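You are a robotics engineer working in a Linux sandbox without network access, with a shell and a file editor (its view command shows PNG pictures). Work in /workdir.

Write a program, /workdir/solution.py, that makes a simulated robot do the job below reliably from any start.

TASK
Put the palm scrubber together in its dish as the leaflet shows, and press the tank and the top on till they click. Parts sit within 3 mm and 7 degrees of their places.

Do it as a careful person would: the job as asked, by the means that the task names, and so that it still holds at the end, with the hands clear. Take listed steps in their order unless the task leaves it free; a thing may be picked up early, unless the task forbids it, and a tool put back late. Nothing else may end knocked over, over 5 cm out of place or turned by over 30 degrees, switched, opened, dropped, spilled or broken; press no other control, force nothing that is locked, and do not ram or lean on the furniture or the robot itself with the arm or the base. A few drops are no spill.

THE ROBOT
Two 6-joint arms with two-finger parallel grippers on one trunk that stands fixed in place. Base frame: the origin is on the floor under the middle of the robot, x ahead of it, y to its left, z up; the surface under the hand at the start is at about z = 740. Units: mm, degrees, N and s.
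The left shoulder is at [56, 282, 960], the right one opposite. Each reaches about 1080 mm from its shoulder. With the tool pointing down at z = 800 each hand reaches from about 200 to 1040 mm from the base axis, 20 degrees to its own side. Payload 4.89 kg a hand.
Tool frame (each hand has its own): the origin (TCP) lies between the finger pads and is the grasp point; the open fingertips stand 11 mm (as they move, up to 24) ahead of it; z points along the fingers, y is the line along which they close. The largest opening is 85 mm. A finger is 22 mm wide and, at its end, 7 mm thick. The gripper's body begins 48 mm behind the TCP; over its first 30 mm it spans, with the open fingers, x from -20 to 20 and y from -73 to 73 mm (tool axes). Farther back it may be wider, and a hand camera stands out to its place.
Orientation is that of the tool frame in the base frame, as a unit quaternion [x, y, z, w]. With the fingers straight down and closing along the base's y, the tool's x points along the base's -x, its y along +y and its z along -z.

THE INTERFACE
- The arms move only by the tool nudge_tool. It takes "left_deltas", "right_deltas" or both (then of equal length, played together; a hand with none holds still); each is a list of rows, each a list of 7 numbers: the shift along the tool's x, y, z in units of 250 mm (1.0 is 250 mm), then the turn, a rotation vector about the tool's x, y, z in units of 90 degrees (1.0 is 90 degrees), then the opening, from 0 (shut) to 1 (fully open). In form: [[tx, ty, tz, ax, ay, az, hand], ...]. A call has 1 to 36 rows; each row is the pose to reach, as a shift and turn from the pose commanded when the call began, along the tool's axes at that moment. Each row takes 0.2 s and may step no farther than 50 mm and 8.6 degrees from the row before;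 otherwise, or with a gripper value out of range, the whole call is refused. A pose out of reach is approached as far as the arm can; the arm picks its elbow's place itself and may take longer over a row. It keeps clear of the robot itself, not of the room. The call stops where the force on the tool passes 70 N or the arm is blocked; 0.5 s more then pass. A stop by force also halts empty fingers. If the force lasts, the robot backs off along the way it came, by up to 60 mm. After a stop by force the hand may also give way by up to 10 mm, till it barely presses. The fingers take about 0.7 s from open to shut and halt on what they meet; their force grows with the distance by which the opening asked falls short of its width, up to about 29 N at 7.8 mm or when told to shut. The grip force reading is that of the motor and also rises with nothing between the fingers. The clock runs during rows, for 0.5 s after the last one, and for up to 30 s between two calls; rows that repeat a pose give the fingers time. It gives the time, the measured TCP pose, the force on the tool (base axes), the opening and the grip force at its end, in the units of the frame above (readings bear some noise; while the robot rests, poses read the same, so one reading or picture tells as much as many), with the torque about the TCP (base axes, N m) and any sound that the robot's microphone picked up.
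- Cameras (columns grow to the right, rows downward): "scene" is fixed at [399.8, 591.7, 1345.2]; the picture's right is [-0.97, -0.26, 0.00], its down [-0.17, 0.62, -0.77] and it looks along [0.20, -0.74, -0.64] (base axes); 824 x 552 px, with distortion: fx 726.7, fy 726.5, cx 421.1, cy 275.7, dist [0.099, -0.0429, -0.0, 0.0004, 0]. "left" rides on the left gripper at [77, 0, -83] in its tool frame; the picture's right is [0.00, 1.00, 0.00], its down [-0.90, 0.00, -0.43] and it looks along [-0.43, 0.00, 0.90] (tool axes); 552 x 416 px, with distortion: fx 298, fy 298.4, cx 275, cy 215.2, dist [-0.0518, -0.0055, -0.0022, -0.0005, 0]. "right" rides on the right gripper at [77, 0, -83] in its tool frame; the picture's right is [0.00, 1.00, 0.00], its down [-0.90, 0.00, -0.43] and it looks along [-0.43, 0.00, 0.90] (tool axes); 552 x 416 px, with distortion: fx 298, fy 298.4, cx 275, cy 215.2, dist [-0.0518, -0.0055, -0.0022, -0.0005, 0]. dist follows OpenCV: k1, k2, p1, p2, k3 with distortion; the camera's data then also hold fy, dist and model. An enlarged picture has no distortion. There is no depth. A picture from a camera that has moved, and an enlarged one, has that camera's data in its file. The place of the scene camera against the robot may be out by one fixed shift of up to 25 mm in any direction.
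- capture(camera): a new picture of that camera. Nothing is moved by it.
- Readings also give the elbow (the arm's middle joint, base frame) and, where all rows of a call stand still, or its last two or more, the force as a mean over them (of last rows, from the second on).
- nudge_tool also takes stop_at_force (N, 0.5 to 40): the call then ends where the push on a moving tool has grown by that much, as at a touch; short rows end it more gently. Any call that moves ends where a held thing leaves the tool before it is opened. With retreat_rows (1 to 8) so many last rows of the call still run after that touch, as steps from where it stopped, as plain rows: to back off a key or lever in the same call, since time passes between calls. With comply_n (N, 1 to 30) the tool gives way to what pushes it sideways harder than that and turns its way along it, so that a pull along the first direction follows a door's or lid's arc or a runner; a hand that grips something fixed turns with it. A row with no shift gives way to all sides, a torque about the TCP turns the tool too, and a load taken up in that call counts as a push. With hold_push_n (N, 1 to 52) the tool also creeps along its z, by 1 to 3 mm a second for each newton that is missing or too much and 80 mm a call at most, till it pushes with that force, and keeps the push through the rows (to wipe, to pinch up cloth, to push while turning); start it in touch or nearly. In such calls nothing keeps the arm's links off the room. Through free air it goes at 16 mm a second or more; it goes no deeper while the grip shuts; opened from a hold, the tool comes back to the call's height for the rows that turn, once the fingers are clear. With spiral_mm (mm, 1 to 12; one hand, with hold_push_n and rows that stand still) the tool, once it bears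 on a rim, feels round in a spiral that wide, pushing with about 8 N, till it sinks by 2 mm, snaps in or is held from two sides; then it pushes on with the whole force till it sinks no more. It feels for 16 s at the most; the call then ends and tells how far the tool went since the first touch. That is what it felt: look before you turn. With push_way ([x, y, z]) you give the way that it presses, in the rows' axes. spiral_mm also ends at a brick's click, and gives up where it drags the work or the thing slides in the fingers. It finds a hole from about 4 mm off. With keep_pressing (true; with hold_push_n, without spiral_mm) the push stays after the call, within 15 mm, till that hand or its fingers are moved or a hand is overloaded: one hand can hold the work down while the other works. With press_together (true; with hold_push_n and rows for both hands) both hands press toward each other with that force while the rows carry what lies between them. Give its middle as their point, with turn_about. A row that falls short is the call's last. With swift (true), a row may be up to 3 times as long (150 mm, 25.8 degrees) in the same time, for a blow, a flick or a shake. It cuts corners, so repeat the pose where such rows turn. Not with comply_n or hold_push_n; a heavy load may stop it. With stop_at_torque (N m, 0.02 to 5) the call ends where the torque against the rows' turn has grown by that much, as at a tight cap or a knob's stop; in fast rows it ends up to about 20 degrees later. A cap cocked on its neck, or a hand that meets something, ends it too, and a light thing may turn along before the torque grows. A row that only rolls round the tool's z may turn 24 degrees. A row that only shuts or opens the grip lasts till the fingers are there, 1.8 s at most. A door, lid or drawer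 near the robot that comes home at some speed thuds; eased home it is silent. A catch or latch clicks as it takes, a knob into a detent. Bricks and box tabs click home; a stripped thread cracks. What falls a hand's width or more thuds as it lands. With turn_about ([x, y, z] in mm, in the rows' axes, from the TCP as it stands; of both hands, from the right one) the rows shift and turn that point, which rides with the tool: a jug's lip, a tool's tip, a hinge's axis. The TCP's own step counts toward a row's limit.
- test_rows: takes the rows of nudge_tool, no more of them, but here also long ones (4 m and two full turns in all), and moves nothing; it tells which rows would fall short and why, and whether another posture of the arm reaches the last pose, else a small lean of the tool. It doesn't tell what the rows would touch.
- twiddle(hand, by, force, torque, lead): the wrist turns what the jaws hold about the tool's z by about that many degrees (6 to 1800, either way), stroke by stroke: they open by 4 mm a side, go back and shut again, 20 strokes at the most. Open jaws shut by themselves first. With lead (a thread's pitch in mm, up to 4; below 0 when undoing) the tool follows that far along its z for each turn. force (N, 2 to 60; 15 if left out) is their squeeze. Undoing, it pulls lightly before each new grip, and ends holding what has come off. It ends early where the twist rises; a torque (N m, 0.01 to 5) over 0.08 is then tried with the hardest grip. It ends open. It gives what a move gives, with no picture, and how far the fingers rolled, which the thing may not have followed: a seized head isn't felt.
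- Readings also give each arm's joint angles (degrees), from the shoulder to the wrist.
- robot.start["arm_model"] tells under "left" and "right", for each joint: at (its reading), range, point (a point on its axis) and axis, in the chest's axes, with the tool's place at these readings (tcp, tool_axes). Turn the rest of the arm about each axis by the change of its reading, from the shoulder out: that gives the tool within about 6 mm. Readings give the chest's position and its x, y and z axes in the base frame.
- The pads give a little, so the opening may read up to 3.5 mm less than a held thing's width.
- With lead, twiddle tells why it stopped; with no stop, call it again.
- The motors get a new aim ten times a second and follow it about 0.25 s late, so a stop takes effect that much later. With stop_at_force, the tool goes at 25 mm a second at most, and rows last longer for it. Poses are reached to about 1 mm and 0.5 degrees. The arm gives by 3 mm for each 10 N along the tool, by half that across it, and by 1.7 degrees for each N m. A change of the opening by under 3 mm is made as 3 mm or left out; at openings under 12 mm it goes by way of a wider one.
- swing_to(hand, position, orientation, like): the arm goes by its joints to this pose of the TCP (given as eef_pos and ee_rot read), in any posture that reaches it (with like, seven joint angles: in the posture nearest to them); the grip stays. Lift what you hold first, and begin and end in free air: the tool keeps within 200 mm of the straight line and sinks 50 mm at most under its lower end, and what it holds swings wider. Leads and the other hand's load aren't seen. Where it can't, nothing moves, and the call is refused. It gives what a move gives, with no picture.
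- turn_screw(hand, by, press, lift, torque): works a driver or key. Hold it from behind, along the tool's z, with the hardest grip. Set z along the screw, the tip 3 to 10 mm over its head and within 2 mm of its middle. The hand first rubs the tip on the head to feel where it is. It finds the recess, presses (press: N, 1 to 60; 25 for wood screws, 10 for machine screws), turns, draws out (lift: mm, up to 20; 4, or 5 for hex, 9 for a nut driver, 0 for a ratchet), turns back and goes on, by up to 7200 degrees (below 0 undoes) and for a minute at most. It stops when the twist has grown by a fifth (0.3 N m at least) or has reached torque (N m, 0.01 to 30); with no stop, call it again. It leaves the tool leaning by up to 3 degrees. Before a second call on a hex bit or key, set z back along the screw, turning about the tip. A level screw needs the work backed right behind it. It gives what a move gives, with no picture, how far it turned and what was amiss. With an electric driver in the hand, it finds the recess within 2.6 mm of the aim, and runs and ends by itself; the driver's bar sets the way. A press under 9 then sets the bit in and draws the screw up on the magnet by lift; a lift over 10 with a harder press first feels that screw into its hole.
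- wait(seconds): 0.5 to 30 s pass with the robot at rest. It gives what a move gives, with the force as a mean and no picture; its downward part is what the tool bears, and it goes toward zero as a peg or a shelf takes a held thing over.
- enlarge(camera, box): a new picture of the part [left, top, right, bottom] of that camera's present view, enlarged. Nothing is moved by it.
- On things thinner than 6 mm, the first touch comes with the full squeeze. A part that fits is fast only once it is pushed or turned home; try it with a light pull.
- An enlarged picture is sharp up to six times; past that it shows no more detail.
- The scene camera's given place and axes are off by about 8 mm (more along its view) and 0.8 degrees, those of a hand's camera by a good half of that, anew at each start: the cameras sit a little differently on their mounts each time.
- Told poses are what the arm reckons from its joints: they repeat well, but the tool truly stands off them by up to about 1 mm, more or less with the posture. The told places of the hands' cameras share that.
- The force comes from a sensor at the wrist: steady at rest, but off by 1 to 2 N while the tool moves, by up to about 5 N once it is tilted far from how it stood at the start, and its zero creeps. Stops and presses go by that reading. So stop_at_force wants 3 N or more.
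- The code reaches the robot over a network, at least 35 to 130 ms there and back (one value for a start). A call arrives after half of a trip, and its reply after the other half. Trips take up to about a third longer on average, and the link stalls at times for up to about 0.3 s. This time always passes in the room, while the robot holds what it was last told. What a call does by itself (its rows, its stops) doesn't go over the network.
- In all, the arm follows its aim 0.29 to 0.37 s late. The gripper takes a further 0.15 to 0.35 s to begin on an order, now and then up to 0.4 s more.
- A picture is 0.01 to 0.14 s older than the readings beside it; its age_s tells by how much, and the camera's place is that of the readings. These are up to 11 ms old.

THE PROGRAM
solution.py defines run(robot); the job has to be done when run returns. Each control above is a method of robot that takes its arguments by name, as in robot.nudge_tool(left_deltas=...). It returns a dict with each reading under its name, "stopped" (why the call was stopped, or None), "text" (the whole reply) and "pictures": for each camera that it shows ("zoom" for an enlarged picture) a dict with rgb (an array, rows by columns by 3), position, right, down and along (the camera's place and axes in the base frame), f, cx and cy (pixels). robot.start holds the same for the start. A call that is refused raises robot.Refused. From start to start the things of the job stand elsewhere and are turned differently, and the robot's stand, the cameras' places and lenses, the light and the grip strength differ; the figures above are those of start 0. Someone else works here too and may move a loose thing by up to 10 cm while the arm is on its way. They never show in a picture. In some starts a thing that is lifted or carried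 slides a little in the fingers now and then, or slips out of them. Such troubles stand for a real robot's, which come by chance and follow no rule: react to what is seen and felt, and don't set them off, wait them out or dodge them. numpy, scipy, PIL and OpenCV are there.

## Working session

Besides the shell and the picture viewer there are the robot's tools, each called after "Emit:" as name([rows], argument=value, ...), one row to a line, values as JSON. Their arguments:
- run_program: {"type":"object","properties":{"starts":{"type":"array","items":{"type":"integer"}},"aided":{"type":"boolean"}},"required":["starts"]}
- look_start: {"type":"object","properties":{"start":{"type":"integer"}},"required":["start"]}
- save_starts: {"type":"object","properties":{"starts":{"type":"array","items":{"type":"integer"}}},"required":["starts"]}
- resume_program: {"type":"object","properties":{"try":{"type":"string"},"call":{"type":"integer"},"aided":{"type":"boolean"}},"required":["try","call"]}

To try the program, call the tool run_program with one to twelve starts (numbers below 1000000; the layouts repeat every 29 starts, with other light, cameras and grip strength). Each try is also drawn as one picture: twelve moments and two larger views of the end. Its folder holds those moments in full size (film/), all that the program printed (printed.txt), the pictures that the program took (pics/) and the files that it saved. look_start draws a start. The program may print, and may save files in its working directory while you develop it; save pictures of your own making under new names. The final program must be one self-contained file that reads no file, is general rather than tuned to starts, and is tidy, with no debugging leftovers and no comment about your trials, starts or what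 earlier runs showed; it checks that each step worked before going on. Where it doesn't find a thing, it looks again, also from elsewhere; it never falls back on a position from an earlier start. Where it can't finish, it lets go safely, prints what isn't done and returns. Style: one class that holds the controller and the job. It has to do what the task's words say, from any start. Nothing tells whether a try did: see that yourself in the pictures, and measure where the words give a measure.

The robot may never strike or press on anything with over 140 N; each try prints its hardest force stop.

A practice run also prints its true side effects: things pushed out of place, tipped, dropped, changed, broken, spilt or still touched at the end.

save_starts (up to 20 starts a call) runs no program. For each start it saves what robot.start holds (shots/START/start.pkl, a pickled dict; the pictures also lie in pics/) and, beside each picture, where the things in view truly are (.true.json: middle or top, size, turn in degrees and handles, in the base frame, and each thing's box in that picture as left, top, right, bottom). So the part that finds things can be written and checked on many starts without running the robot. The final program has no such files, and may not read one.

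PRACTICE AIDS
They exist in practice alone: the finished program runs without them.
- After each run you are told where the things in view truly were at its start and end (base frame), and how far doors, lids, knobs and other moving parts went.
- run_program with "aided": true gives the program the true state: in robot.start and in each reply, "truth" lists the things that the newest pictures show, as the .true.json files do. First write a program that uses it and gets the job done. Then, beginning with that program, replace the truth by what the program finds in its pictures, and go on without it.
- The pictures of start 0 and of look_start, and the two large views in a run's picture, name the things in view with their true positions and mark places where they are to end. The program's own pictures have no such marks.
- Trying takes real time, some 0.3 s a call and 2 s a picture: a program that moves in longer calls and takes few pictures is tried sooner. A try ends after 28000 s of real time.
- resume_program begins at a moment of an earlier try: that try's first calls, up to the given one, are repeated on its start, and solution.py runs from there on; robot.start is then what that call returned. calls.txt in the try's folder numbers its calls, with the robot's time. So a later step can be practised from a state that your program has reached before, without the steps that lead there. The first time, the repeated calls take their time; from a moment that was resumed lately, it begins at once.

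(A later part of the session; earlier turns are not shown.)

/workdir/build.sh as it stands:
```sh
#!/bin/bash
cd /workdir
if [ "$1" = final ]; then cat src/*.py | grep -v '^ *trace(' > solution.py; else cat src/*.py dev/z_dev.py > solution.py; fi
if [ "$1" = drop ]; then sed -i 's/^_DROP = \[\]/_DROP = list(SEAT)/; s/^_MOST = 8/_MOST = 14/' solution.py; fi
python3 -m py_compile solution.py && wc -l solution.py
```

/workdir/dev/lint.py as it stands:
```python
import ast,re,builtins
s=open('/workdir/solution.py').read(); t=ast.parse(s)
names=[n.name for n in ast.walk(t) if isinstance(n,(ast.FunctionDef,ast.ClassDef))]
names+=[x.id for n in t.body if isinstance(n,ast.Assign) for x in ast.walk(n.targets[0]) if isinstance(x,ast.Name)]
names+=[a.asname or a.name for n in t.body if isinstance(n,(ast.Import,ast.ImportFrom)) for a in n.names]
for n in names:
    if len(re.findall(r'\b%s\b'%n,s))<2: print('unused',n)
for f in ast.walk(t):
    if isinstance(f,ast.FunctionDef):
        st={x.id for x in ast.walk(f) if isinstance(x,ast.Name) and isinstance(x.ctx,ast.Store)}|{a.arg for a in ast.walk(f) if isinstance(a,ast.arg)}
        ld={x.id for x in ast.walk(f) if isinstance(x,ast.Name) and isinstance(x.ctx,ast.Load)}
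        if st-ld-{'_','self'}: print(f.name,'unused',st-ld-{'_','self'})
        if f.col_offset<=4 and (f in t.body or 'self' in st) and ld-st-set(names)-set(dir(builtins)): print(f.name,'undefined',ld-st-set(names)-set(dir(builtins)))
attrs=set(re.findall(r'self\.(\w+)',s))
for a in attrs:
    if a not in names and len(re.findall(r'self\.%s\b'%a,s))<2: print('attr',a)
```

Emit:
run_program(starts=[1044,1046,1048,1053,1067,1070], aided=true)

```text
start 1044: the program ran to its end; ended at 578 s after 354 calls; force stops 0; side effects: none; picture: runs/055_start1044/film.png
truly, at the start (base frame, mm): scrubber dish middle [552.0, 62.0, 764.0], turned 79.0 degrees; bristle head middle [680.0, 118.0, 773.0], turned -94.0 degrees; soap valve middle [626.0, -159.0, 764.0], turned 89.0 degrees; tank seal middle [572.0, 193.0, 756.0], turned 57.0 degrees; pump spring middle [747.0, -154.0, 751.0], turned -88.0 degrees; soap tank middle [706.0, -17.0, 779.0], turned 177.0 degrees; pump top middle [573.0, -169.0, 768.0], turned -7.0 degrees; cloth tray middle [655.0, -380.0, 760.0], turned -90.0 degrees; tray divider middle [625.0, -217.0, 766.0], turned 0.0 degrees; shortbread box middle [655.0, -610.0, 756.0], turned 3.0 degrees; striped glass cloth middle [547.0, 355.0, 750.0], its own corners [[651.0, 456.0, 745.0], [490.0, 482.0, 741.0], [454.0, 241.0, 741.0], [641.0, 242.0, 743.0]], 55% lying open; small grey board middle [638.0, 16.0, 747.0], turned -94.0 degrees; lemon curd jar middle [535.0, -610.0, 766.0], turned -90.0 degrees; checked tea towel middle [757.0, 352.0, 754.0], its own corners [[804.0, 388.0, 748.0], [701.0, 464.0, 726.0], [654.0, 235.0, 748.0], [867.0, 258.0, 741.0]], 37% lying open; scrubber leaflet middle [896.0, 12.0, 874.0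], turned -88.0 degrees; fudge box middle [640.0, -700.0, 755.0], turned -4.0 degrees
truly, at the end (base frame, mm): scrubber dish middle [576.0, 61.0, 764.0], turned 81.0 degrees; bristle head middle [577.0, 61.0, 779.0], turned -112.0 degrees; soap valve middle [577.0, 61.0, 797.0], turned 71.0 degrees; tank seal middle [577.0, 62.0, 789.0], turned 52.0 degrees; pump spring middle [577.0, 61.0, 845.0], turned -136.0 degrees; soap tank middle [577.0, 61.0, 819.0], turned -179.0 degrees; pump top middle [577.0, 61.0, 850.0], turned 43.0 degrees; lemon curd jar middle [535.0, -610.0, 766.0], turned -90.0 degrees; striped glass cloth middle [547.0, 355.0, 750.0], its own corners [[651.0, 456.0, 745.0], [490.0, 482.0, 741.0], [454.0, 241.0, 741.0], [641.0, 242.0, 743.0]], 55% lying open; plum jam jar middle [525.0, -705.0, 766.0], turned -90.0 degrees; shortbread box middle [655.0, -610.0, 756.0], turned 3.0 degrees; cloth tray middle [655.0, -380.0, 760.0], turned -90.0 degrees; fudge box middle [640.0, -700.0, 755.0], turned -4.0 degrees; tray divider middle [625.0, -217.0, 766.0], turned 0.0 degrees; checked tea towel middle [757.0, 352.0, 754.0], its own corners [[804.0, 388.0, 748.0], [701.0, 464.0, 726.0], [654.0, 235.0, 748.0], [867.0, 258.0, 741.0]], 37% lying open; brown carton left bottom flap middle [550.0, -855.0, 748.0], turned to 0.0 degrees (shut 90.0, open 0.0)
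truly, parts that move: brown carton left bottom flap turns from 90 (shut) to 0 (open) degrees: 0 at the start, 0 to 0 on the way, 0 at the end
The scrubber is put together.

start 1046: the program ran to its end; ended at 569 s after 357 calls; force stops 0; side effects: none; picture: runs/055_start1046/film.png
truly, at the start (base frame, mm): scrubber dish middle [639.0, 74.0, 764.0], turned 168.0 degrees; bristle head middle [654.0, 173.0, 773.0], turned -162.0 degrees; soap valve middle [653.0, 244.0, 764.0], turned -43.0 degrees; tank seal middle [601.0, 268.0, 756.0], turned -104.0 degrees; pump spring middle [544.0, 212.0, 751.0], turned 79.0 degrees; soap tank middle [696.0, -41.0, 779.0], turned -82.0 degrees; pump top middle [618.0, -25.0, 768.0], turned 138.0 degrees; tray divider middle [625.0, -117.0, 766.0], turned 0.0 degrees; cloth tray middle [655.0, -280.0, 760.0], turned -90.0 degrees; checked tea towel middle [757.0, 451.0, 754.0], its own corners [[804.0, 487.0, 748.0], [701.0, 564.0, 726.0], [655.0, 335.0, 748.0], [867.0, 357.0, 741.0]], 37% lying open; striped glass cloth middle [548.0, 455.0, 750.0], its own corners [[651.0, 556.0, 745.0], [490.0, 582.0, 741.0], [454.0, 341.0, 741.0], [642.0, 341.0, 743.0]], 55% lying open; small grey board middle [657.0, 114.0, 747.0], turned -95.0 degrees; scrubber leaflet middle [906.0, 99.0, 874.0], turned -87.0 degrees; shortbread box middle [655.0, -510.0, 756.0], turned 3.0 degrees; lemon curd jar middle [535.0, -510.0, 766.0], turned -90.0 degrees
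truly, at the end (base frame, mm): scrubber dish middle [639.0, 74.0, 764.0], turned 168.0 degrees; bristle head middle [640.0, 74.0, 779.0], turned -161.0 degrees; soap valve middle [640.0, 73.0, 797.0], turned 17.0 degrees; tank seal middle [640.0, 73.0, 789.0], turned -111.0 degrees; pump spring middle [641.0, 74.0, 845.0], turned 82.0 degrees; soap tank middle [640.0, 74.0, 819.0], turned -70.0 degrees; pump top middle [640.0, 74.0, 850.0], turned 176.0 degrees; lemon curd jar middle [535.0, -510.0, 766.0], turned -90.0 degrees; plum jam jar middle [525.0, -605.0, 766.0], turned -90.0 degrees; striped glass cloth middle [548.0, 455.0, 750.0], its own corners [[651.0, 556.0, 745.0], [490.0, 582.0, 741.0], [454.0, 341.0, 741.0], [642.0, 341.0, 743.0]], 55% lying open; shortbread box middle [655.0, -510.0, 756.0], turned 3.0 degrees; fudge box middle [640.0, -600.0, 755.0], turned -4.0 degrees; brown carton left bottom flap middle [550.0, -755.0, 748.0], turned to 0.0 degrees (shut 90.0, open 0.0); brown carton front bottom flap middle [546.0, -780.0, 742.0], turned to 0.0 degrees (shut 90.0, open 0.0); cloth tray middle [655.0, -280.0, 760.0], turned -90.0 degrees; brown carton left wall middle [625.0, -755.0, 748.0], turned to 2.0 degrees (shut 90.0, open 0.0)
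truly, parts that move: brown carton left wall turns from 90 (shut) to 0 (open) degrees: 2 at the start, 2 to 2 on the way, 2 at the end; brown carton left top flap turns from 90 (shut) to 0 (open) degrees: 0 at the start, 0 to 0 on the way, 0 at the end; brown carton left bottom flap turns from 90 (shut) to 0 (open) degrees: 0 at the start, 0 to 0 on the way, 0 at the end; brown carton front bottom flap turns from 90 (shut) to 0 (open) degrees: 0 at the start, 0 to 0 on the way, 0 at the end
The scrubber is put together.

start 1048: the program ran to its end; ended at 516 s after 334 calls; force stops 0; side effects: none; picture: runs/055_start1048/film.png
truly, at the start (base frame, mm): scrubber dish middle [580.0, 184.0, 764.0], turned 98.0 degrees; bristle head middle [727.0, 159.0, 773.0], turned 171.0 degrees; soap valve middle [650.0, 89.0, 764.0], turned 67.0 degrees; tank seal middle [543.0, 43.0, 755.0], turned 22.0 degrees; pump spring middle [731.0, -140.0, 751.0], turned -98.0 degrees; soap tank middle [655.0, -95.0, 779.0], turned -99.0 degrees; pump top middle [660.0, 13.0, 768.0], turned 36.0 degrees; tray divider middle [625.0, -217.0, 766.0], turned 0.0 degrees; striped glass cloth middle [548.0, 355.0, 750.0], its own corners [[651.0, 456.0, 745.0], [490.0, 482.0, 741.0], [454.0, 241.0, 741.0], [642.0, 241.0, 743.0]], 55% lying open; checked tea towel middle [757.0, 351.0, 754.0], its own corners [[804.0, 387.0, 748.0], [701.0, 464.0, 726.0], [655.0, 235.0, 748.0], [867.0, 257.0, 741.0]], 37% lying open; cloth tray middle [655.0, -380.0, 760.0], turned -90.0 degrees; small grey board middle [638.0, 14.0, 747.0], turned -99.0 degrees; scrubber leaflet middle [904.0, -17.0, 874.0], turned -93.0 degrees
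truly, at the end (base frame, mm): scrubber dish middle [598.0, 183.0, 764.0], turned 100.0 degrees; bristle head middle [599.0, 184.0, 779.0], turned 172.0 degrees; soap valve middle [599.0, 184.0, 797.0], turned 59.0 degrees; tank seal middle [599.0, 183.0, 789.0], turned 31.0 degrees; soap tank middle [599.0, 184.0, 819.0], turned -94.0 degrees; pump top middle [599.0, 184.0, 850.0], turned 30.0 degrees; lemon curd jar middle [535.0, -610.0, 766.0], turned -90.0 degrees; striped glass cloth middle [548.0, 355.0, 750.0], its own corners [[651.0, 456.0, 745.0], [490.0, 482.0, 741.0], [454.0, 241.0, 741.0], [642.0, 241.0, 743.0]], 55% lying open; plum jam jar middle [525.0, -705.0, 766.0], turned -90.0 degrees; shortbread box middle [655.0, -610.0, 756.0], turned 3.0 degrees; cloth tray middle [655.0, -380.0, 760.0], turned -90.0 degrees; fudge box middle [640.0, -700.0, 755.0], turned -4.0 degrees; tray divider middle [625.0, -217.0, 766.0], turned 0.0 degrees; checked tea towel middle [757.0, 351.0, 754.0], its own corners [[804.0, 387.0, 748.0], [701.0, 464.0, 726.0], [655.0, 235.0, 748.0], [867.0, 257.0, 741.0]], 37% lying open; brown carton left bottom flap middle [550.0, -855.0, 748.0], turned to 0.0 degrees (shut 90.0, open 0.0)
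truly, parts that move: brown carton left bottom flap turns from 90 (shut) to 0 (open) degrees: 0 at the start, 0 to 0 on the way, 0 at the end
The scrubber is put together.

start 1053: the program ran to its end; ended at 598 s after 385 calls; force stops 0; side effects: none; picture: runs/055_start1053/film.png
truly, at the start (base frame, mm): scrubber dish middle [626.0, 73.0, 764.0], turned 1.0 degrees; bristle head middle [646.0, 211.0, 773.0], turned -156.0 degrees; soap valve middle [498.0, 150.0, 764.0], turned 22.0 degrees; tank seal middle [548.0, 254.0, 756.0], turned -50.0 degrees; pump spring middle [496.0, -8.0, 763.0], turned -147.0 degrees; soap tank middle [506.0, -102.0, 779.0], turned 117.0 degrees; pump top middle [686.0, -100.0, 763.0], turned -22.0 degrees; tray divider middle [575.0, -167.0, 766.0], turned 0.0 degrees; checked tea towel middle [707.0, 401.0, 754.0], its own corners [[754.0, 437.0, 748.0], [651.0, 514.0, 726.0], [605.0, 285.0, 748.0], [817.0, 307.0, 741.0]], 37% lying open; cloth tray middle [605.0, -330.0, 760.0], turned -90.0 degrees; striped glass cloth middle [498.0, 405.0, 750.0], its own corners [[601.0, 506.0, 745.0], [440.0, 532.0, 741.0], [404.0, 291.0, 741.0], [592.0, 291.0, 743.0]], 55% lying open; scrubber leaflet middle [858.0, 46.0, 874.0], turned -86.0 degrees; small grey board middle [584.0, 72.0, 747.0], turned -93.0 degrees
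truly, at the end (base frame, mm): scrubber dish middle [627.0, 73.0, 764.0], turned 1.0 degrees; bristle head middle [628.0, 72.0, 779.0], turned 172.0 degrees; soap valve middle [628.0, 72.0, 797.0], turned 15.0 degrees; tank seal middle [627.0, 72.0, 789.0], turned -67.0 degrees; pump spring middle [627.0, 73.0, 845.0], turned -120.0 degrees; soap tank middle [628.0, 72.0, 819.0], turned 173.0 degrees; pump top middle [628.0, 72.0, 850.0], turned -54.0 degrees; lemon curd jar middle [485.0, -560.0, 766.0], turned -90.0 degrees; striped glass cloth middle [498.0, 405.0, 750.0], its own corners [[601.0, 506.0, 745.0], [440.0, 532.0, 741.0], [404.0, 291.0, 741.0], [592.0, 291.0, 743.0]], 55% lying open; plum jam jar middle [475.0, -655.0, 766.0], turned -90.0 degrees; shortbread box middle [605.0, -560.0, 756.0], turned 3.0 degrees; fudge box middle [590.0, -650.0, 755.0], turned -4.0 degrees; cloth tray middle [605.0, -330.0, 760.0], turned -90.0 degrees; checked tea towel middle [707.0, 401.0, 754.0], its own corners [[754.0, 437.0, 748.0], [651.0, 514.0, 726.0], [605.0, 285.0, 748.0], [817.0, 307.0, 741.0]], 37% lying open; brown carton left bottom flap middle [500.0, -805.0, 748.0], turned to 0.0 degrees (shut 90.0, open 0.0); brown carton left wall middle [575.0, -805.0, 748.0], turned to 2.0 degrees (shut 90.0, open 0.0)
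truly, parts that move: brown carton left bottom flap turns from 90 (shut) to 0 (open) degrees: 0 at the start, 0 to 0 on the way, 0 at the end; brown carton left wall turns from 90 (shut) to 0 (open) degrees: 2 at the start, 2 to 2 on the way, 2 at the end; brown carton front bottom flap turns from 90 (shut) to 0 (open) degrees: 0 at the start, 0 to 0 on the way, 0 at the end
The scrubber is put together.

start 1067: the program ran to its end; ended at 608 s after 358 calls; force stops 0; side effects: none; picture: runs/055_start1067/film.png
truly, at the start (base frame, mm): scrubber dish middle [648.0, 106.0, 764.0], turned -155.0 degrees; bristle head middle [768.0, 138.0, 773.0], turned 160.0 degrees; soap valve middle [658.0, -165.0, 764.0], turned 176.0 degrees; tank seal middle [596.0, -1.0, 754.0], turned -59.0 degrees; pump spring middle [714.0, -123.0, 763.0], turned 13.0 degrees; soap tank middle [835.0, -119.0, 766.0], turned -88.0 degrees; pump top middle [720.0, -202.0, 768.0], turned -113.0 degrees; striped glass cloth middle [598.0, 305.0, 750.0], its own corners [[701.0, 406.0, 745.0], [540.0, 432.0, 741.0], [504.0, 191.0, 741.0], [692.0, 191.0, 743.0]], 55% lying open; checked tea towel middle [807.0, 301.0, 754.0], its own corners [[854.0, 337.0, 748.0], [751.0, 414.0, 726.0], [705.0, 185.0, 748.0], [917.0, 207.0, 741.0]], 37% lying open; tray divider middle [675.0, -267.0, 766.0], turned 0.0 degrees; small grey board middle [696.0, -27.0, 747.0], turned -89.0 degrees; cloth tray middle [705.0, -430.0, 760.0], turned -90.0 degrees
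truly, at the end (base frame, mm): scrubber dish middle [649.0, 106.0, 764.0], turned -155.0 degrees; bristle head middle [650.0, 107.0, 779.0], turned 165.0 degrees; soap valve middle [649.0, 107.0, 797.0], turned -160.0 degrees; tank seal middle [650.0, 107.0, 789.0], turned -56.0 degrees; pump spring middle [649.0, 107.0, 845.0], turned 27.0 degrees; soap tank middle [650.0, 107.0, 819.0], turned -50.0 degrees; pump top middle [650.0, 107.0, 850.0], turned -138.0 degrees; lemon curd jar middle [585.0, -660.0, 766.0], turned -90.0 degrees; striped glass cloth middle [598.0, 305.0, 750.0], its own corners [[701.0, 406.0, 745.0], [540.0, 432.0, 741.0], [504.0, 191.0, 741.0], [692.0, 191.0, 743.0]], 55% lying open; plum jam jar middle [575.0, -755.0, 766.0], turned -90.0 degrees; cloth tray middle [705.0, -430.0, 760.0], turned -90.0 degrees; shortbread box middle [705.0, -660.0, 756.0], turned 3.0 degrees; tray divider middle [675.0, -267.0, 766.0], turned 0.0 degrees; fudge box middle [690.0, -750.0, 755.0], turned -4.0 degrees
The scrubber is put together.

start 1070: the program ran to its end; ended at 614 s after 387 calls; force stops 0; side effects: none; picture: runs/055_start1070/film.png
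truly, at the start (base frame, mm): scrubber dish middle [499.0, -6.0, 764.0], turned 114.0 degrees; bristle head middle [657.0, -108.0, 773.0], turned -163.0 degrees; soap valve middle [656.0, -28.0, 764.0], turned -104.0 degrees; tank seal middle [635.0, 82.0, 756.0], turned 26.0 degrees; pump spring middle [505.0, 93.0, 763.0], turned -35.0 degrees; soap tank middle [665.0, -206.0, 779.0], turned 170.0 degrees; pump top middle [512.0, -190.0, 768.0], turned -36.0 degrees; tray divider middle [575.0, -267.0, 766.0], turned 0.0 degrees; small grey board middle [581.0, -40.0, 747.0], turned -93.0 degrees; striped glass cloth middle [498.0, 305.0, 750.0], its own corners [[601.0, 406.0, 745.0], [440.0, 432.0, 741.0], [404.0, 191.0, 741.0], [592.0, 191.0, 743.0]], 55% lying open; cloth tray middle [605.0, -430.0, 760.0], turned -90.0 degrees; checked tea towel middle [707.0, 301.0, 754.0], its own corners [[754.0, 337.0, 748.0], [651.0, 414.0, 726.0], [605.0, 185.0, 748.0], [817.0, 207.0, 741.0]], 37% lying open; scrubber leaflet middle [829.0, -47.0, 874.0], turned -89.0 degrees
truly, at the end (base frame, mm): scrubber dish middle [518.0, -5.0, 764.0], turned 115.0 degrees; bristle head middle [519.0, -4.0, 779.0], turned 156.0 degrees; soap valve middle [519.0, -4.0, 797.0], turned -114.0 degrees; tank seal middle [519.0, -4.0, 789.0], turned 19.0 degrees; pump spring middle [519.0, -3.0, 845.0], turned -44.0 degrees; soap tank middle [519.0, -4.0, 819.0], turned 176.0 degrees; pump top middle [519.0, -4.0, 850.0], turned -3.0 degrees; lemon curd jar middle [485.0, -660.0, 766.0], turned -90.0 degrees; cloth tray middle [605.0, -430.0, 760.0], turned -90.0 degrees; striped glass cloth middle [498.0, 305.0, 750.0], its own corners [[601.0, 406.0, 745.0], [440.0, 432.0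, 741.0], [404.0, 191.0, 741.0], [592.0, 191.0, 743.0]], 55% lying open; shortbread box middle [605.0, -660.0, 756.0], turned 3.0 degrees; plum jam jar middle [475.0, -755.0, 766.0], turned -90.0 degrees; tray divider middle [575.0, -267.0, 766.0], turned 0.0 degrees; fudge box middle [590.0, -750.0, 755.0], turned -4.0 degrees; checked tea towel middle [707.0, 301.0, 754.0], its own corners [[754.0, 337.0, 748.0], [651.0, 414.0, 726.0], [605.0, 185.0, 748.0], [817.0, 207.0, 741.0]], 37% lying open
The scrubber is put together.
```

```bash
cd /workdir && for r in runs/055_*; do echo "$r $(grep -c INJECT $r/out.txt) $(grep SETB $r/out.txt | grep -v slipped | cut -d' ' -f5- | tr '\n' ';')"; done; ./build.sh final; awk 'length>120' solution.py; python3 dev/lint.py; grep -nE "trace|open\(|pickle|truth|error\(" solution.py
```

```text
runs/055_start1044 5 
runs/055_start1046 5 s80 SETBACK valve it has moved;s199 SETBACK tank it has slid in the fingers;
runs/055_start1048 5 s141 SETBACK tank it has slid in the fingers;
runs/055_start1053 5 s221 SETBACK spring it does not go in;
runs/055_start1067 5 s156 SETBACK tank it has moved;
runs/055_start1070 5 s164 SETBACK tank it has slid in the fingers;
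1526 solution.py
unused __init__
mount undefined {'trouble'}
run undefined {'trouble'}
```

Emit:
run_program(starts=[232,233,234,235,236,237,240,241])

```text
start 232: the program ran to its end; ended at 465 s after 271 calls; force stops 0; side effects: none; picture: runs/056_start232/film.png
truly, at the start (base frame, mm): scrubber dish middle [552.0, 62.0, 764.0], turned 79.0 degrees; bristle head middle [680.0, 118.0, 773.0], turned -94.0 degrees; soap valve middle [626.0, -159.0, 764.0], turned 89.0 degrees; tank seal middle [572.0, 193.0, 756.0], turned 57.0 degrees; pump spring middle [747.0, -154.0, 751.0], turned -88.0 degrees; soap tank middle [706.0, -17.0, 779.0], turned 177.0 degrees; pump top middle [573.0, -169.0, 768.0], turned -7.0 degrees; small grey board middle [638.0, 15.0, 747.0], turned -94.0 degrees; striped glass cloth middle [548.0, 355.0, 750.0], its own corners [[651.0, 456.0, 745.0], [490.0, 482.0, 741.0], [454.0, 241.0, 741.0], [642.0, 241.0, 743.0]], 55% lying open; cloth tray middle [655.0, -380.0, 760.0], turned -90.0 degrees; tray divider middle [625.0, -217.0, 766.0], turned 0.0 degrees; scrubber leaflet middle [896.0, 12.0, 874.0], turned -88.0 degrees; checked tea towel middle [757.0, 351.0, 754.0], its own corners [[804.0, 387.0, 748.0], [701.0, 464.0, 726.0], [655.0, 235.0, 748.0], [867.0, 257.0, 741.0]], 37% lying open; lemon curd jar middle [535.0, -610.0, 766.0], turned -90.0 degrees; shortbread box middle [655.0, -610.0, 756.0], turned 3.0 degrees
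truly, at the end (base frame, mm): scrubber dish middle [574.0, 62.0, 764.0], turned 81.0 degrees; bristle head middle [575.0, 61.0, 779.0], turned -107.0 degrees; soap valve middle [575.0, 62.0, 797.0], turned 73.0 degrees; tank seal middle [575.0, 61.0, 789.0], turned 48.0 degrees; pump spring middle [575.0, 61.0, 845.0], turned 164.0 degrees; soap tank middle [575.0, 61.0, 819.0], turned 180.0 degrees; pump top middle [575.0, 61.0, 850.0], turned 98.0 degrees; lemon curd jar middle [535.0, -610.0, 766.0], turned -90.0 degrees; striped glass cloth middle [548.0, 355.0, 750.0], its own corners [[651.0, 456.0, 745.0], [490.0, 482.0, 741.0], [454.0, 241.0, 741.0], [642.0, 241.0, 743.0]], 55% lying open; plum jam jar middle [525.0, -705.0, 766.0], turned -90.0 degrees; shortbread box middle [655.0, -610.0, 756.0], turned 3.0 degrees; cloth tray middle [655.0, -380.0, 760.0], turned -90.0 degrees; tray divider middle [625.0, -217.0, 766.0], turned 0.0 degrees; checked tea towel middle [757.0, 351.0, 754.0], its own corners [[804.0, 387.0, 748.0], [701.0, 464.0, 726.0], [655.0, 235.0, 748.0], [867.0, 257.0, 741.0]], 37% lying open; brown carton left bottom flap middle [550.0, -855.0, 748.0], turned to 0.0 degrees (shut 90.0, open 0.0)
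truly, parts that move: brown carton left bottom flap turns from 90 (shut) to 0 (open) degrees: 0 at the start, 0 to 0 on the way, 0 at the end
The scrubber is put together.

start 233: the program ran to its end; ended at 432 s after 255 calls; force stops 0; side effects: none; picture: runs/056_start233/film.png
truly, at the start (base frame, mm): scrubber dish middle [712.0, 53.0, 764.0], turned -109.0 degrees; bristle head middle [799.0, -52.0, 767.0], turned 5.0 degrees; soap valve middle [653.0, 249.0, 764.0], turned 38.0 degrees; tank seal middle [594.0, 222.0, 756.0], turned -18.0 degrees; pump spring middle [734.0, -120.0, 763.0], turned 163.0 degrees; soap tank middle [714.0, -46.0, 779.0], turned -87.0 degrees; pump top middle [636.0, -75.0, 768.0], turned 41.0 degrees; striped glass cloth middle [598.0, 405.0, 750.0], its own corners [[701.0, 506.0, 745.0], [540.0, 532.0, 741.0], [504.0, 291.0, 741.0], [692.0, 291.0, 743.0]], 55% lying open; tray divider middle [675.0, -167.0, 766.0], turned 0.0 degrees; checked tea towel middle [807.0, 401.0, 754.0], its own corners [[854.0, 437.0, 748.0], [751.0, 514.0, 726.0], [705.0, 285.0, 748.0], [917.0, 307.0, 741.0]], 37% lying open; small grey board middle [675.0, 57.0, 747.0], turned -87.0 degrees; cloth tray middle [705.0, -330.0, 760.0], turned -90.0 degrees
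truly, at the end (base frame, mm): scrubber dish middle [712.0, 53.0, 764.0], turned -109.0 degrees; bristle head middle [713.0, 53.0, 779.0], turned 20.0 degrees; soap valve middle [713.0, 52.0, 797.0], turned -78.0 degrees; tank seal middle [713.0, 52.0, 789.0], turned -26.0 degrees; pump spring middle [714.0, 53.0, 845.0], turned -105.0 degrees; soap tank middle [713.0, 53.0, 819.0], turned -71.0 degrees; pump top middle [713.0, 53.0, 850.0], turned 56.0 degrees; lemon curd jar middle [585.0, -560.0, 766.0], turned -90.0 degrees; striped glass cloth middle [598.0, 405.0, 750.0], its own corners [[701.0, 506.0, 745.0], [540.0, 532.0, 741.0], [504.0, 291.0, 741.0], [692.0, 291.0, 743.0]], 55% lying open; plum jam jar middle [575.0, -655.0, 766.0], turned -90.0 degrees; shortbread box middle [705.0, -560.0, 756.0], turned 3.0 degrees; fudge box middle [690.0, -650.0, 755.0], turned -4.0 degrees; cloth tray middle [705.0, -330.0, 760.0], turned -90.0 degrees; brown carton left bottom flap middle [600.0, -805.0, 748.0], turned to 0.0 degrees (shut 90.0, open 0.0); brown carton front bottom flap middle [596.0, -830.0, 742.0], turned to 0.0 degrees (shut 90.0, open 0.0)
truly, parts that move: brown carton left bottom flap turns from 90 (shut) to 0 (open) degrees: 0 at the start, 0 to 0 on the way, 0 at the end; brown carton front bottom flap turns from 90 (shut) to 0 (open) degrees: 0 at the start, 0 to 0 on the way, 0 at the end
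The scrubber is put together.

start 234: the program ran to its end; ended at 521 s after 293 calls; force stops 0; side effects: none; picture: runs/056_start234/film.png
truly, at the start (base frame, mm): scrubber dish middle [639.0, 74.0, 764.0], turned 168.0 degrees; bristle head middle [654.0, 173.0, 773.0], turned -162.0 degrees; soap valve middle [653.0, 244.0, 764.0], turned -43.0 degrees; tank seal middle [601.0, 268.0, 756.0], turned -104.0 degrees; pump spring middle [544.0, 212.0, 751.0], turned 79.0 degrees; soap tank middle [696.0, -41.0, 779.0], turned -82.0 degrees; pump top middle [618.0, -25.0, 768.0], turned 138.0 degrees; striped glass cloth middle [548.0, 455.0, 750.0], its own corners [[651.0, 556.0, 745.0], [490.0, 582.0, 741.0], [454.0, 341.0, 741.0], [642.0, 341.0, 743.0]], 55% lying open; tray divider middle [625.0, -117.0, 766.0], turned 0.0 degrees; cloth tray middle [655.0, -280.0, 760.0], turned -90.0 degrees; checked tea towel middle [757.0, 451.0, 754.0], its own corners [[804.0, 487.0, 748.0], [701.0, 564.0, 726.0], [655.0, 335.0, 748.0], [867.0, 357.0, 741.0]], 37% lying open; small grey board middle [657.0, 114.0, 747.0], turned -95.0 degrees; shortbread box middle [655.0, -510.0, 756.0], turned 3.0 degrees; lemon curd jar middle [535.0, -510.0, 766.0], turned -90.0 degrees; scrubber leaflet middle [906.0, 99.0, 874.0], turned -87.0 degrees
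truly, at the end (base frame, mm): scrubber dish middle [639.0, 74.0, 764.0], turned 168.0 degrees; bristle head middle [641.0, 74.0, 779.0], turned 143.0 degrees; soap valve middle [640.0, 74.0, 797.0], turned -60.0 degrees; tank seal middle [641.0, 75.0, 789.0], turned -118.0 degrees; pump spring middle [640.0, 74.0, 845.0], turned 30.0 degrees; soap tank middle [641.0, 74.0, 819.0], turned -69.0 degrees; pump top middle [641.0, 74.0, 850.0], turned 153.0 degrees; lemon curd jar middle [535.0, -510.0, 766.0], turned -90.0 degrees; plum jam jar middle [525.0, -605.0, 766.0], turned -90.0 degrees; striped glass cloth middle [548.0, 455.0, 750.0], its own corners [[651.0, 556.0, 745.0], [490.0, 582.0, 741.0], [454.0, 341.0, 741.0], [642.0, 341.0, 743.0]], 55% lying open; shortbread box middle [655.0, -510.0, 756.0], turned 3.0 degrees; fudge box middle [640.0, -600.0, 755.0], turned -4.0 degrees; brown carton left bottom flap middle [550.0, -755.0, 748.0], turned to 0.0 degrees (shut 90.0, open 0.0); brown carton front bottom flap middle [546.0, -780.0, 742.0], turned to 0.0 degrees (shut 90.0, open 0.0); cloth tray middle [655.0, -280.0, 760.0], turned -90.0 degrees; brown carton left wall middle [625.0, -755.0, 748.0], turned to 2.0 degrees (shut 90.0, open 0.0)
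truly, parts that move: brown carton left bottom flap turns from 90 (shut) to 0 (open) degrees: 0 at the start, 0 to 0 on the way, 0 at the end; brown carton front bottom flap turns from 90 (shut) to 0 (open) degrees: 0 at the start, 0 to 0 on the way, 0 at the end; brown carton left wall turns from 90 (shut) to 0 (open) degrees: 2 at the start, 2 to 2 on the way, 2 at the end
The scrubber is put together.

start 235: the program ran to its end; ended at 378 s after 222 calls; force stops 0; side effects: none; picture: runs/056_start235/film.png
truly, at the start (base frame, mm): scrubber dish middle [773.0, 113.0, 764.0], turned -11.0 degrees; bristle head middle [641.0, 144.0, 773.0], turned -157.0 degrees; soap valve middle [614.0, 303.0, 764.0], turned 90.0 degrees; tank seal middle [622.0, 250.0, 756.0], turned 178.0 degrees; pump spring middle [684.0, 222.0, 763.0], turned 13.0 degrees; soap tank middle [765.0, 256.0, 779.0], turned 43.0 degrees; pump top middle [759.0, -60.0, 768.0], turned -156.0 degrees; tray divider middle [675.0, -117.0, 766.0], turned 0.0 degrees; striped glass cloth middle [598.0, 455.0, 750.0], its own corners [[701.0, 556.0, 745.0], [540.0, 582.0, 741.0], [504.0, 341.0, 741.0], [692.0, 341.0, 743.0]], 55% lying open; cloth tray middle [705.0, -280.0, 760.0], turned -90.0 degrees; checked tea towel middle [807.0, 451.0, 754.0], its own corners [[854.0, 487.0, 748.0], [751.0, 564.0, 726.0], [705.0, 335.0, 748.0], [917.0, 357.0, 741.0]], 37% lying open; small grey board middle [708.0, 121.0, 747.0], turned -87.0 degrees; scrubber leaflet middle [956.0, 74.0, 874.0], turned -89.0 degrees
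truly, at the end (base frame, mm): scrubber dish middle [773.0, 113.0, 764.0], turned -11.0 degrees; bristle head middle [774.0, 113.0, 779.0], turned -161.0 degrees; soap valve middle [774.0, 112.0, 797.0], turned 131.0 degrees; tank seal middle [774.0, 113.0, 789.0], turned -166.0 degrees; pump spring middle [774.0, 113.0, 845.0], turned 0.0 degrees; soap tank middle [774.0, 113.0, 819.0], turned 19.0 degrees; pump top middle [774.0, 113.0, 850.0], turned -117.0 degrees; lemon curd jar middle [585.0, -510.0, 766.0], turned -90.0 degrees; plum jam jar middle [575.0, -605.0, 766.0], turned -90.0 degrees; striped glass cloth middle [598.0, 455.0, 750.0], its own corners [[701.0, 556.0, 745.0], [540.0, 582.0, 741.0], [504.0, 341.0, 741.0], [692.0, 341.0, 743.0]], 55% lying open; shortbread box middle [705.0, -510.0, 756.0], turned 3.0 degrees; fudge box middle [690.0, -600.0, 755.0], turned -4.0 degrees; brown carton left bottom flap middle [600.0, -755.0, 748.0], turned to 0.0 degrees (shut 90.0, open 0.0); brown carton front bottom flap middle [596.0, -780.0, 742.0], turned to 0.0 degrees (shut 90.0, open 0.0); cloth tray middle [705.0, -280.0, 760.0], turned -90.0 degrees; brown carton left wall middle [675.0, -755.0, 748.0], turned to 2.0 degrees (shut 90.0, open 0.0)
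truly, parts that move: brown carton left bottom flap turns from 90 (shut) to 0 (open) degrees: 0 at the start, 0 to 0 on the way, 0 at the end; brown carton front bottom flap turns from 90 (shut) to 0 (open) degrees: 0 at the start, 0 to 0 on the way, 0 at the end; brown carton left wall turns from 90 (shut) to 0 (open) degrees: 2 at the start, 2 to 2 on the way, 2 at the end
The scrubber is put together.

start 236: the program ran to its end; ended at 567 s after 327 calls; force stops 0; side effects: none; picture: runs/056_start236/film.png
truly, at the start (base frame, mm): scrubber dish middle [580.0, 184.0, 764.0], turned 98.0 degrees; bristle head middle [727.0, 159.0, 773.0], turned 171.0 degrees; soap valve middle [650.0, 89.0, 764.0], turned 67.0 degrees; tank seal middle [543.0, 43.0, 755.0], turned 22.0 degrees; pump spring middle [731.0, -140.0, 751.0], turned -98.0 degrees; soap tank middle [655.0, -95.0, 779.0], turned -99.0 degrees; pump top middle [660.0, 13.0, 768.0], turned 36.0 degrees; tray divider middle [625.0, -217.0, 766.0], turned 0.0 degrees; striped glass cloth middle [548.0, 355.0, 750.0], its own corners [[651.0, 456.0, 745.0], [490.0, 482.0, 741.0], [454.0, 241.0, 741.0], [642.0, 241.0, 743.0]], 55% lying open; checked tea towel middle [757.0, 351.0, 754.0], its own corners [[804.0, 387.0, 748.0], [701.0, 464.0, 726.0], [655.0, 235.0, 748.0], [867.0, 257.0, 741.0]], 37% lying open; small grey board middle [638.0, 14.0, 747.0], turned -99.0 degrees; cloth tray middle [655.0, -380.0, 760.0], turned -90.0 degrees
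truly, at the end (base frame, mm): scrubber dish middle [599.0, 185.0, 764.0], turned 99.0 degrees; bristle head middle [600.0, 185.0, 779.0], turned 174.0 degrees; soap valve middle [599.0, 184.0, 797.0], turned 130.0 degrees; tank seal middle [600.0, 184.0, 789.0], turned 19.0 degrees; pump spring middle [600.0, 184.0, 845.0], turned -149.0 degrees; soap tank middle [600.0, 185.0, 819.0], turned -85.0 degrees; pump top middle [600.0, 185.0, 850.0], turned 57.0 degrees; lemon curd jar middle [535.0, -610.0, 766.0], turned -90.0 degrees; striped glass cloth middle [548.0, 355.0, 750.0], its own corners [[651.0, 456.0, 745.0], [490.0, 482.0, 741.0], [454.0, 241.0, 741.0], [642.0, 241.0, 743.0]], 55% lying open; plum jam jar middle [525.0, -705.0, 766.0], turned -90.0 degrees; shortbread box middle [655.0, -610.0, 756.0], turned 3.0 degrees; cloth tray middle [655.0, -380.0, 760.0], turned -90.0 degrees; fudge box middle [640.0, -700.0, 755.0], turned -4.0 degrees; tray divider middle [625.0, -217.0, 766.0], turned 0.0 degrees; checked tea towel middle [757.0, 351.0, 754.0], its own corners [[804.0, 387.0, 748.0], [701.0, 464.0, 726.0], [655.0, 235.0, 748.0], [867.0, 257.0, 741.0]], 37% lying open; brown carton left bottom flap middle [550.0, -855.0, 748.0], turned to 0.0 degrees (shut 90.0, open 0.0)
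truly, parts that move: brown carton left bottom flap turns from 90 (shut) to 0 (open) degrees: 0 at the start, 0 to 0 on the way, 0 at the end
The scrubber is put together.

start 237: the program ran to its end; ended at 368 s after 217 calls; force stops 0; side effects: none; picture: runs/056_start237/film.png
truly, at the start (base frame, mm): scrubber dish middle [514.0, 99.0, 764.0], turned 168.0 degrees; bristle head middle [633.0, 228.0, 773.0], turned 53.0 degrees; soap valve middle [610.0, 157.0, 764.0], turned 22.0 degrees; tank seal middle [489.0, 207.0, 755.0], turned -5.0 degrees; pump spring middle [679.0, 104.0, 763.0], turned 162.0 degrees; soap tank middle [656.0, -17.0, 779.0], turned -34.0 degrees; pump top middle [510.0, -42.0, 768.0], turned -15.0 degrees; cloth tray middle [605.0, -280.0, 760.0], turned -90.0 degrees; tray divider middle [575.0, -117.0, 766.0], turned 0.0 degrees; striped glass cloth middle [498.0, 455.0, 750.0], its own corners [[601.0, 556.0, 745.0], [440.0, 582.0, 741.0], [404.0, 341.0, 741.0], [592.0, 341.0, 743.0]], 55% lying open; checked tea towel middle [707.0, 451.0, 754.0], its own corners [[754.0, 487.0, 748.0], [651.0, 564.0, 726.0], [605.0, 335.0, 748.0], [817.0, 357.0, 741.0]], 37% lying open; small grey board middle [590.0, 107.0, 747.0], turned -88.0 degrees; scrubber leaflet middle [841.0, 88.0, 874.0], turned -88.0 degrees; shortbread box middle [605.0, -510.0, 756.0], turned 3.0 degrees; lemon curd jar middle [485.0, -510.0, 766.0], turned -90.0 degrees
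truly, at the end (base frame, mm): scrubber dish middle [515.0, 99.0, 764.0], turned 168.0 degrees; bristle head middle [516.0, 98.0, 779.0], turned 50.0 degrees; soap valve middle [516.0, 99.0, 797.0], turned 17.0 degrees; tank seal middle [516.0, 99.0, 789.0], turned -20.0 degrees; pump spring middle [516.0, 99.0, 845.0], turned 156.0 degrees; soap tank middle [516.0, 98.0, 819.0], turned -22.0 degrees; pump top middle [516.0, 98.0, 850.0], turned -3.0 degrees; lemon curd jar middle [485.0, -510.0, 766.0], turned -90.0 degrees; plum jam jar middle [475.0, -605.0, 766.0], turned -90.0 degrees; striped glass cloth middle [498.0, 455.0, 750.0], its own corners [[601.0, 556.0, 745.0], [440.0, 582.0, 741.0], [404.0, 341.0, 741.0], [592.0, 341.0, 743.0]], 55% lying open; shortbread box middle [605.0, -510.0, 756.0], turned 3.0 degrees; fudge box middle [590.0, -600.0, 755.0], turned -4.0 degrees; brown carton left bottom flap middle [500.0, -755.0, 748.0], turned to 0.0 degrees (shut 90.0, open 0.0); cloth tray middle [605.0, -280.0, 760.0], turned -90.0 degrees; checked tea towel middle [707.0, 451.0, 754.0], its own corners [[754.0, 487.0, 748.0], [651.0, 564.0, 726.0], [605.0, 335.0, 748.0], [817.0, 357.0, 741.0]], 37% lying open; brown carton front bottom flap middle [496.0, -780.0, 742.0], turned to 0.0 degrees (shut 90.0, open 0.0)
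truly, parts that move: brown carton left bottom flap turns from 90 (shut) to 0 (open) degrees: 0 at the start, 0 to 0 on the way, 0 at the end; brown carton front bottom flap turns from 90 (shut) to 0 (open) degrees: 0 at the start, 0 to 0 on the way, 0 at the end; brown carton left wall turns from 90 (shut) to 0 (open) degrees: 2 at the start, 2 to 2 on the way, 2 at the end
The scrubber is put together.

start 240: the program ran to its end; ended at 358 s after 218 calls; force stops 0; side effects: none; picture: runs/056_start240/film.png
truly, at the start (base frame, mm): scrubber dish middle [643.0, -45.0, 764.0], turned 145.0 degrees; bristle head middle [737.0, 70.0, 773.0], turned -130.0 degrees; soap valve middle [766.0, 136.0, 764.0], turned 90.0 degrees; tank seal middle [626.0, 101.0, 756.0], turned -21.0 degrees; pump spring middle [762.0, -209.0, 763.0], turned 116.0 degrees; soap tank middle [799.0, -43.0, 774.0], turned -142.0 degrees; pump top middle [795.0, -143.0, 764.0], turned -79.0 degrees; cloth tray middle [705.0, -430.0, 760.0], turned -90.0 degrees; striped glass cloth middle [598.0, 305.0, 750.0], its own corners [[701.0, 406.0, 745.0], [540.0, 432.0, 741.0], [504.0, 191.0, 741.0], [692.0, 191.0, 743.0]], 55% lying open; tray divider middle [675.0, -267.0, 766.0], turned 0.0 degrees; checked tea towel middle [807.0, 301.0, 754.0], its own corners [[854.0, 337.0, 748.0], [751.0, 414.0, 726.0], [705.0, 185.0, 748.0], [917.0, 207.0, 741.0]], 37% lying open; small grey board middle [685.0, -35.0, 747.0], turned -89.0 degrees; shortbread box middle [705.0, -660.0, 756.0], turned 3.0 degrees; lemon curd jar middle [585.0, -660.0, 766.0], turned -90.0 degrees
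truly, at the end (base frame, mm): scrubber dish middle [644.0, -44.0, 764.0], turned 145.0 degrees; bristle head middle [645.0, -44.0, 779.0], turned -147.0 degrees; soap valve middle [644.0, -44.0, 797.0], turned 78.0 degrees; tank seal middle [644.0, -43.0, 789.0], turned -39.0 degrees; pump spring middle [644.0, -44.0, 845.0], turned 89.0 degrees; soap tank middle [645.0, -44.0, 819.0], turned -153.0 degrees; pump top middle [645.0, -44.0, 850.0], turned -80.0 degrees; lemon curd jar middle [585.0, -660.0, 766.0], turned -90.0 degrees; striped glass cloth middle [598.0, 305.0, 750.0], its own corners [[701.0, 406.0, 745.0], [540.0, 432.0, 741.0], [504.0, 191.0, 741.0], [692.0, 191.0, 743.0]], 55% lying open; plum jam jar middle [575.0, -755.0, 766.0], turned -90.0 degrees; cloth tray middle [705.0, -430.0, 760.0], turned -90.0 degrees; shortbread box middle [705.0, -660.0, 756.0], turned 3.0 degrees; tray divider middle [675.0, -267.0, 766.0], turned 0.0 degrees; fudge box middle [690.0, -750.0, 755.0], turned -4.0 degrees
The scrubber is put together.

start 241: the program ran to its end; ended at 334 s after 199 calls; force stops 0; side effects: none; picture: runs/056_start241/film.png
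truly, at the start (base frame, mm): scrubber dish middle [626.0, 73.0, 764.0], turned 1.0 degrees; bristle head middle [646.0, 211.0, 773.0], turned -156.0 degrees; soap valve middle [498.0, 150.0, 764.0], turned 22.0 degrees; tank seal middle [548.0, 254.0, 756.0], turned -50.0 degrees; pump spring middle [496.0, -8.0, 763.0], turned -147.0 degrees; soap tank middle [506.0, -102.0, 779.0], turned 117.0 degrees; pump top middle [686.0, -99.0, 763.0], turned -22.0 degrees; tray divider middle [575.0, -167.0, 766.0], turned 0.0 degrees; cloth tray middle [605.0, -330.0, 760.0], turned -90.0 degrees; small grey board middle [584.0, 72.0, 747.0], turned -93.0 degrees; striped glass cloth middle [497.0, 405.0, 750.0], its own corners [[601.0, 506.0, 745.0], [440.0, 532.0, 741.0], [404.0, 291.0, 741.0], [591.0, 292.0, 743.0]], 55% lying open; scrubber leaflet middle [858.0, 47.0, 874.0], turned -86.0 degrees; checked tea towel middle [707.0, 402.0, 754.0], its own corners [[754.0, 438.0, 748.0], [651.0, 514.0, 726.0], [604.0, 285.0, 748.0], [817.0, 308.0, 741.0]], 37% lying open
truly, at the end (base frame, mm): scrubber dish middle [627.0, 73.0, 764.0], turned 1.0 degrees; bristle head middle [628.0, 73.0, 779.0], turned -170.0 degrees; soap valve middle [628.0, 73.0, 797.0], turned 19.0 degrees; tank seal middle [628.0, 74.0, 789.0], turned -66.0 degrees; pump spring middle [628.0, 73.0, 845.0], turned -129.0 degrees; soap tank middle [628.0, 73.0, 819.0], turned 148.0 degrees; pump top middle [628.0, 73.0, 850.0], turned -5.0 degrees; lemon curd jar middle [485.0, -560.0, 766.0], turned -90.0 degrees; striped glass cloth middle [497.0, 405.0, 750.0], its own corners [[601.0, 506.0, 745.0], [440.0, 532.0, 741.0], [404.0, 291.0, 741.0], [591.0, 292.0, 743.0]], 55% lying open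; plum jam jar middle [475.0, -655.0, 766.0], turned -90.0 degrees; shortbread box middle [605.0, -560.0, 756.0], turned 3.0 degrees; fudge box middle [590.0, -650.0, 755.0], turned -4.0 degrees; cloth tray middle [605.0, -330.0, 760.0], turned -90.0 degrees; checked tea towel middle [707.0, 402.0, 754.0], its own corners [[754.0, 438.0, 748.0], [651.0, 514.0, 726.0], [604.0, 285.0, 748.0], [817.0, 308.0, 741.0]], 37% lying open; brown carton left bottom flap middle [500.0, -805.0, 748.0], turned to 0.0 degrees (shut 90.0, open 0.0); brown carton left wall middle [575.0, -805.0, 748.0], turned to 2.0 degrees (shut 90.0, open 0.0)
truly, parts that move: brown carton left bottom flap turns from 90 (shut) to 0 (open) degrees: 0 at the start, 0 to 0 on the way, 0 at the end; brown carton left wall turns from 90 (shut) to 0 (open) degrees: 2 at the start, 2 to 2 on the way, 2 at the end; brown carton front bottom flap turns from 90 (shut) to 0 (open) degrees: 0 at the start, 0 to 0 on the way, 0 at the end; brown carton left top flap turns from 90 (shut) to 0 (open) degrees: 0 at the start, 0 to 0 on the way, 0 at the end
The scrubber is put together.
```

View /workdir/runs/056_start234/film.png

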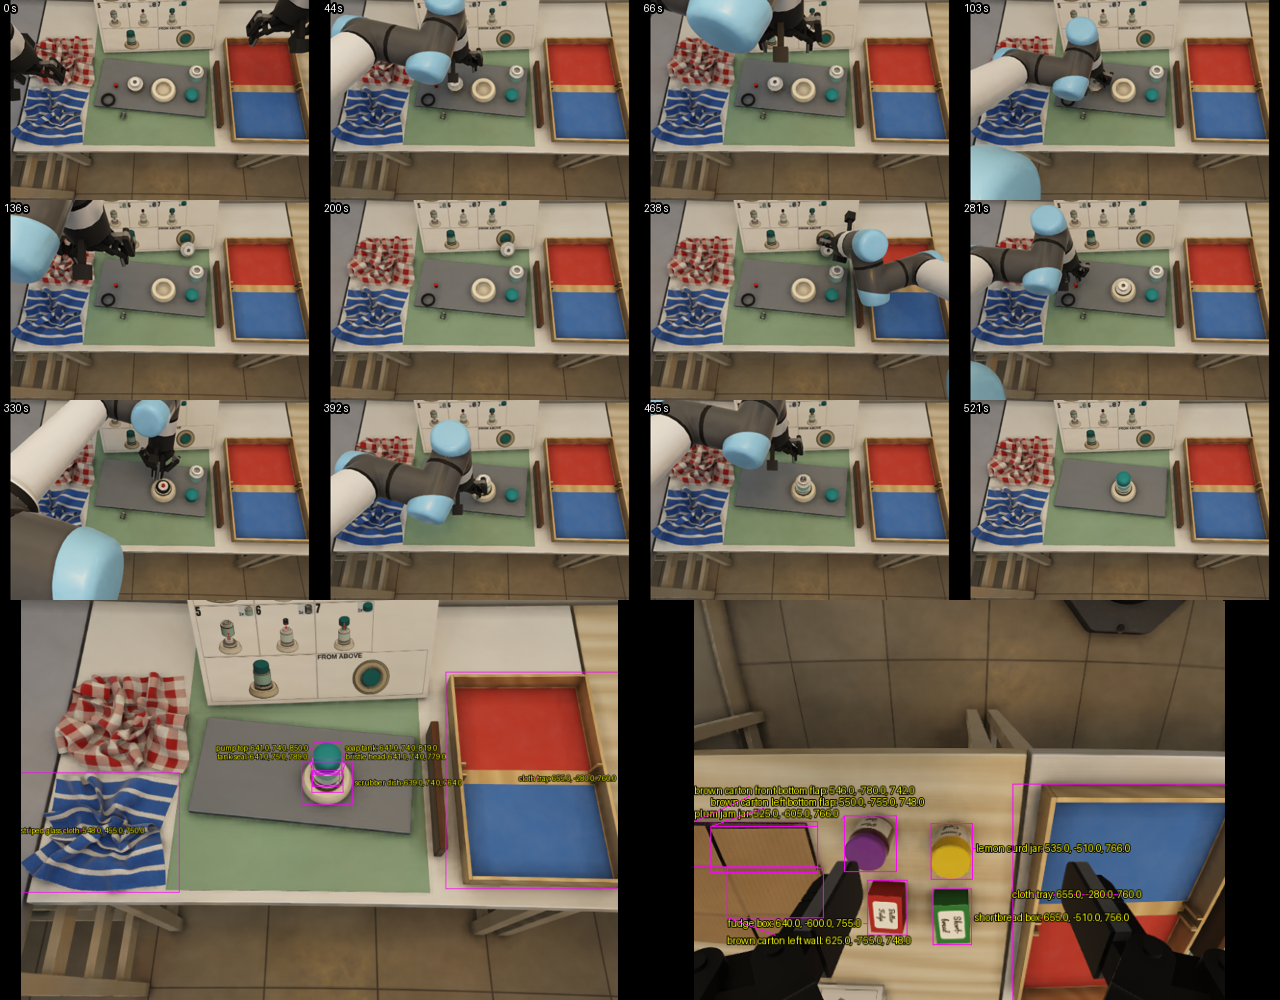

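```bash
cd /workdir && cp solution.py /tmp/solution_v7.py; ls runs/056_start234 | head; cut -d' ' -f4- runs/056_start23*/calls.txt | sort | uniq -c
```

```text
calls.txt
film
film.png
pics
printed.txt
solution.py
    628 enlarge
    957 nudge_tool
```

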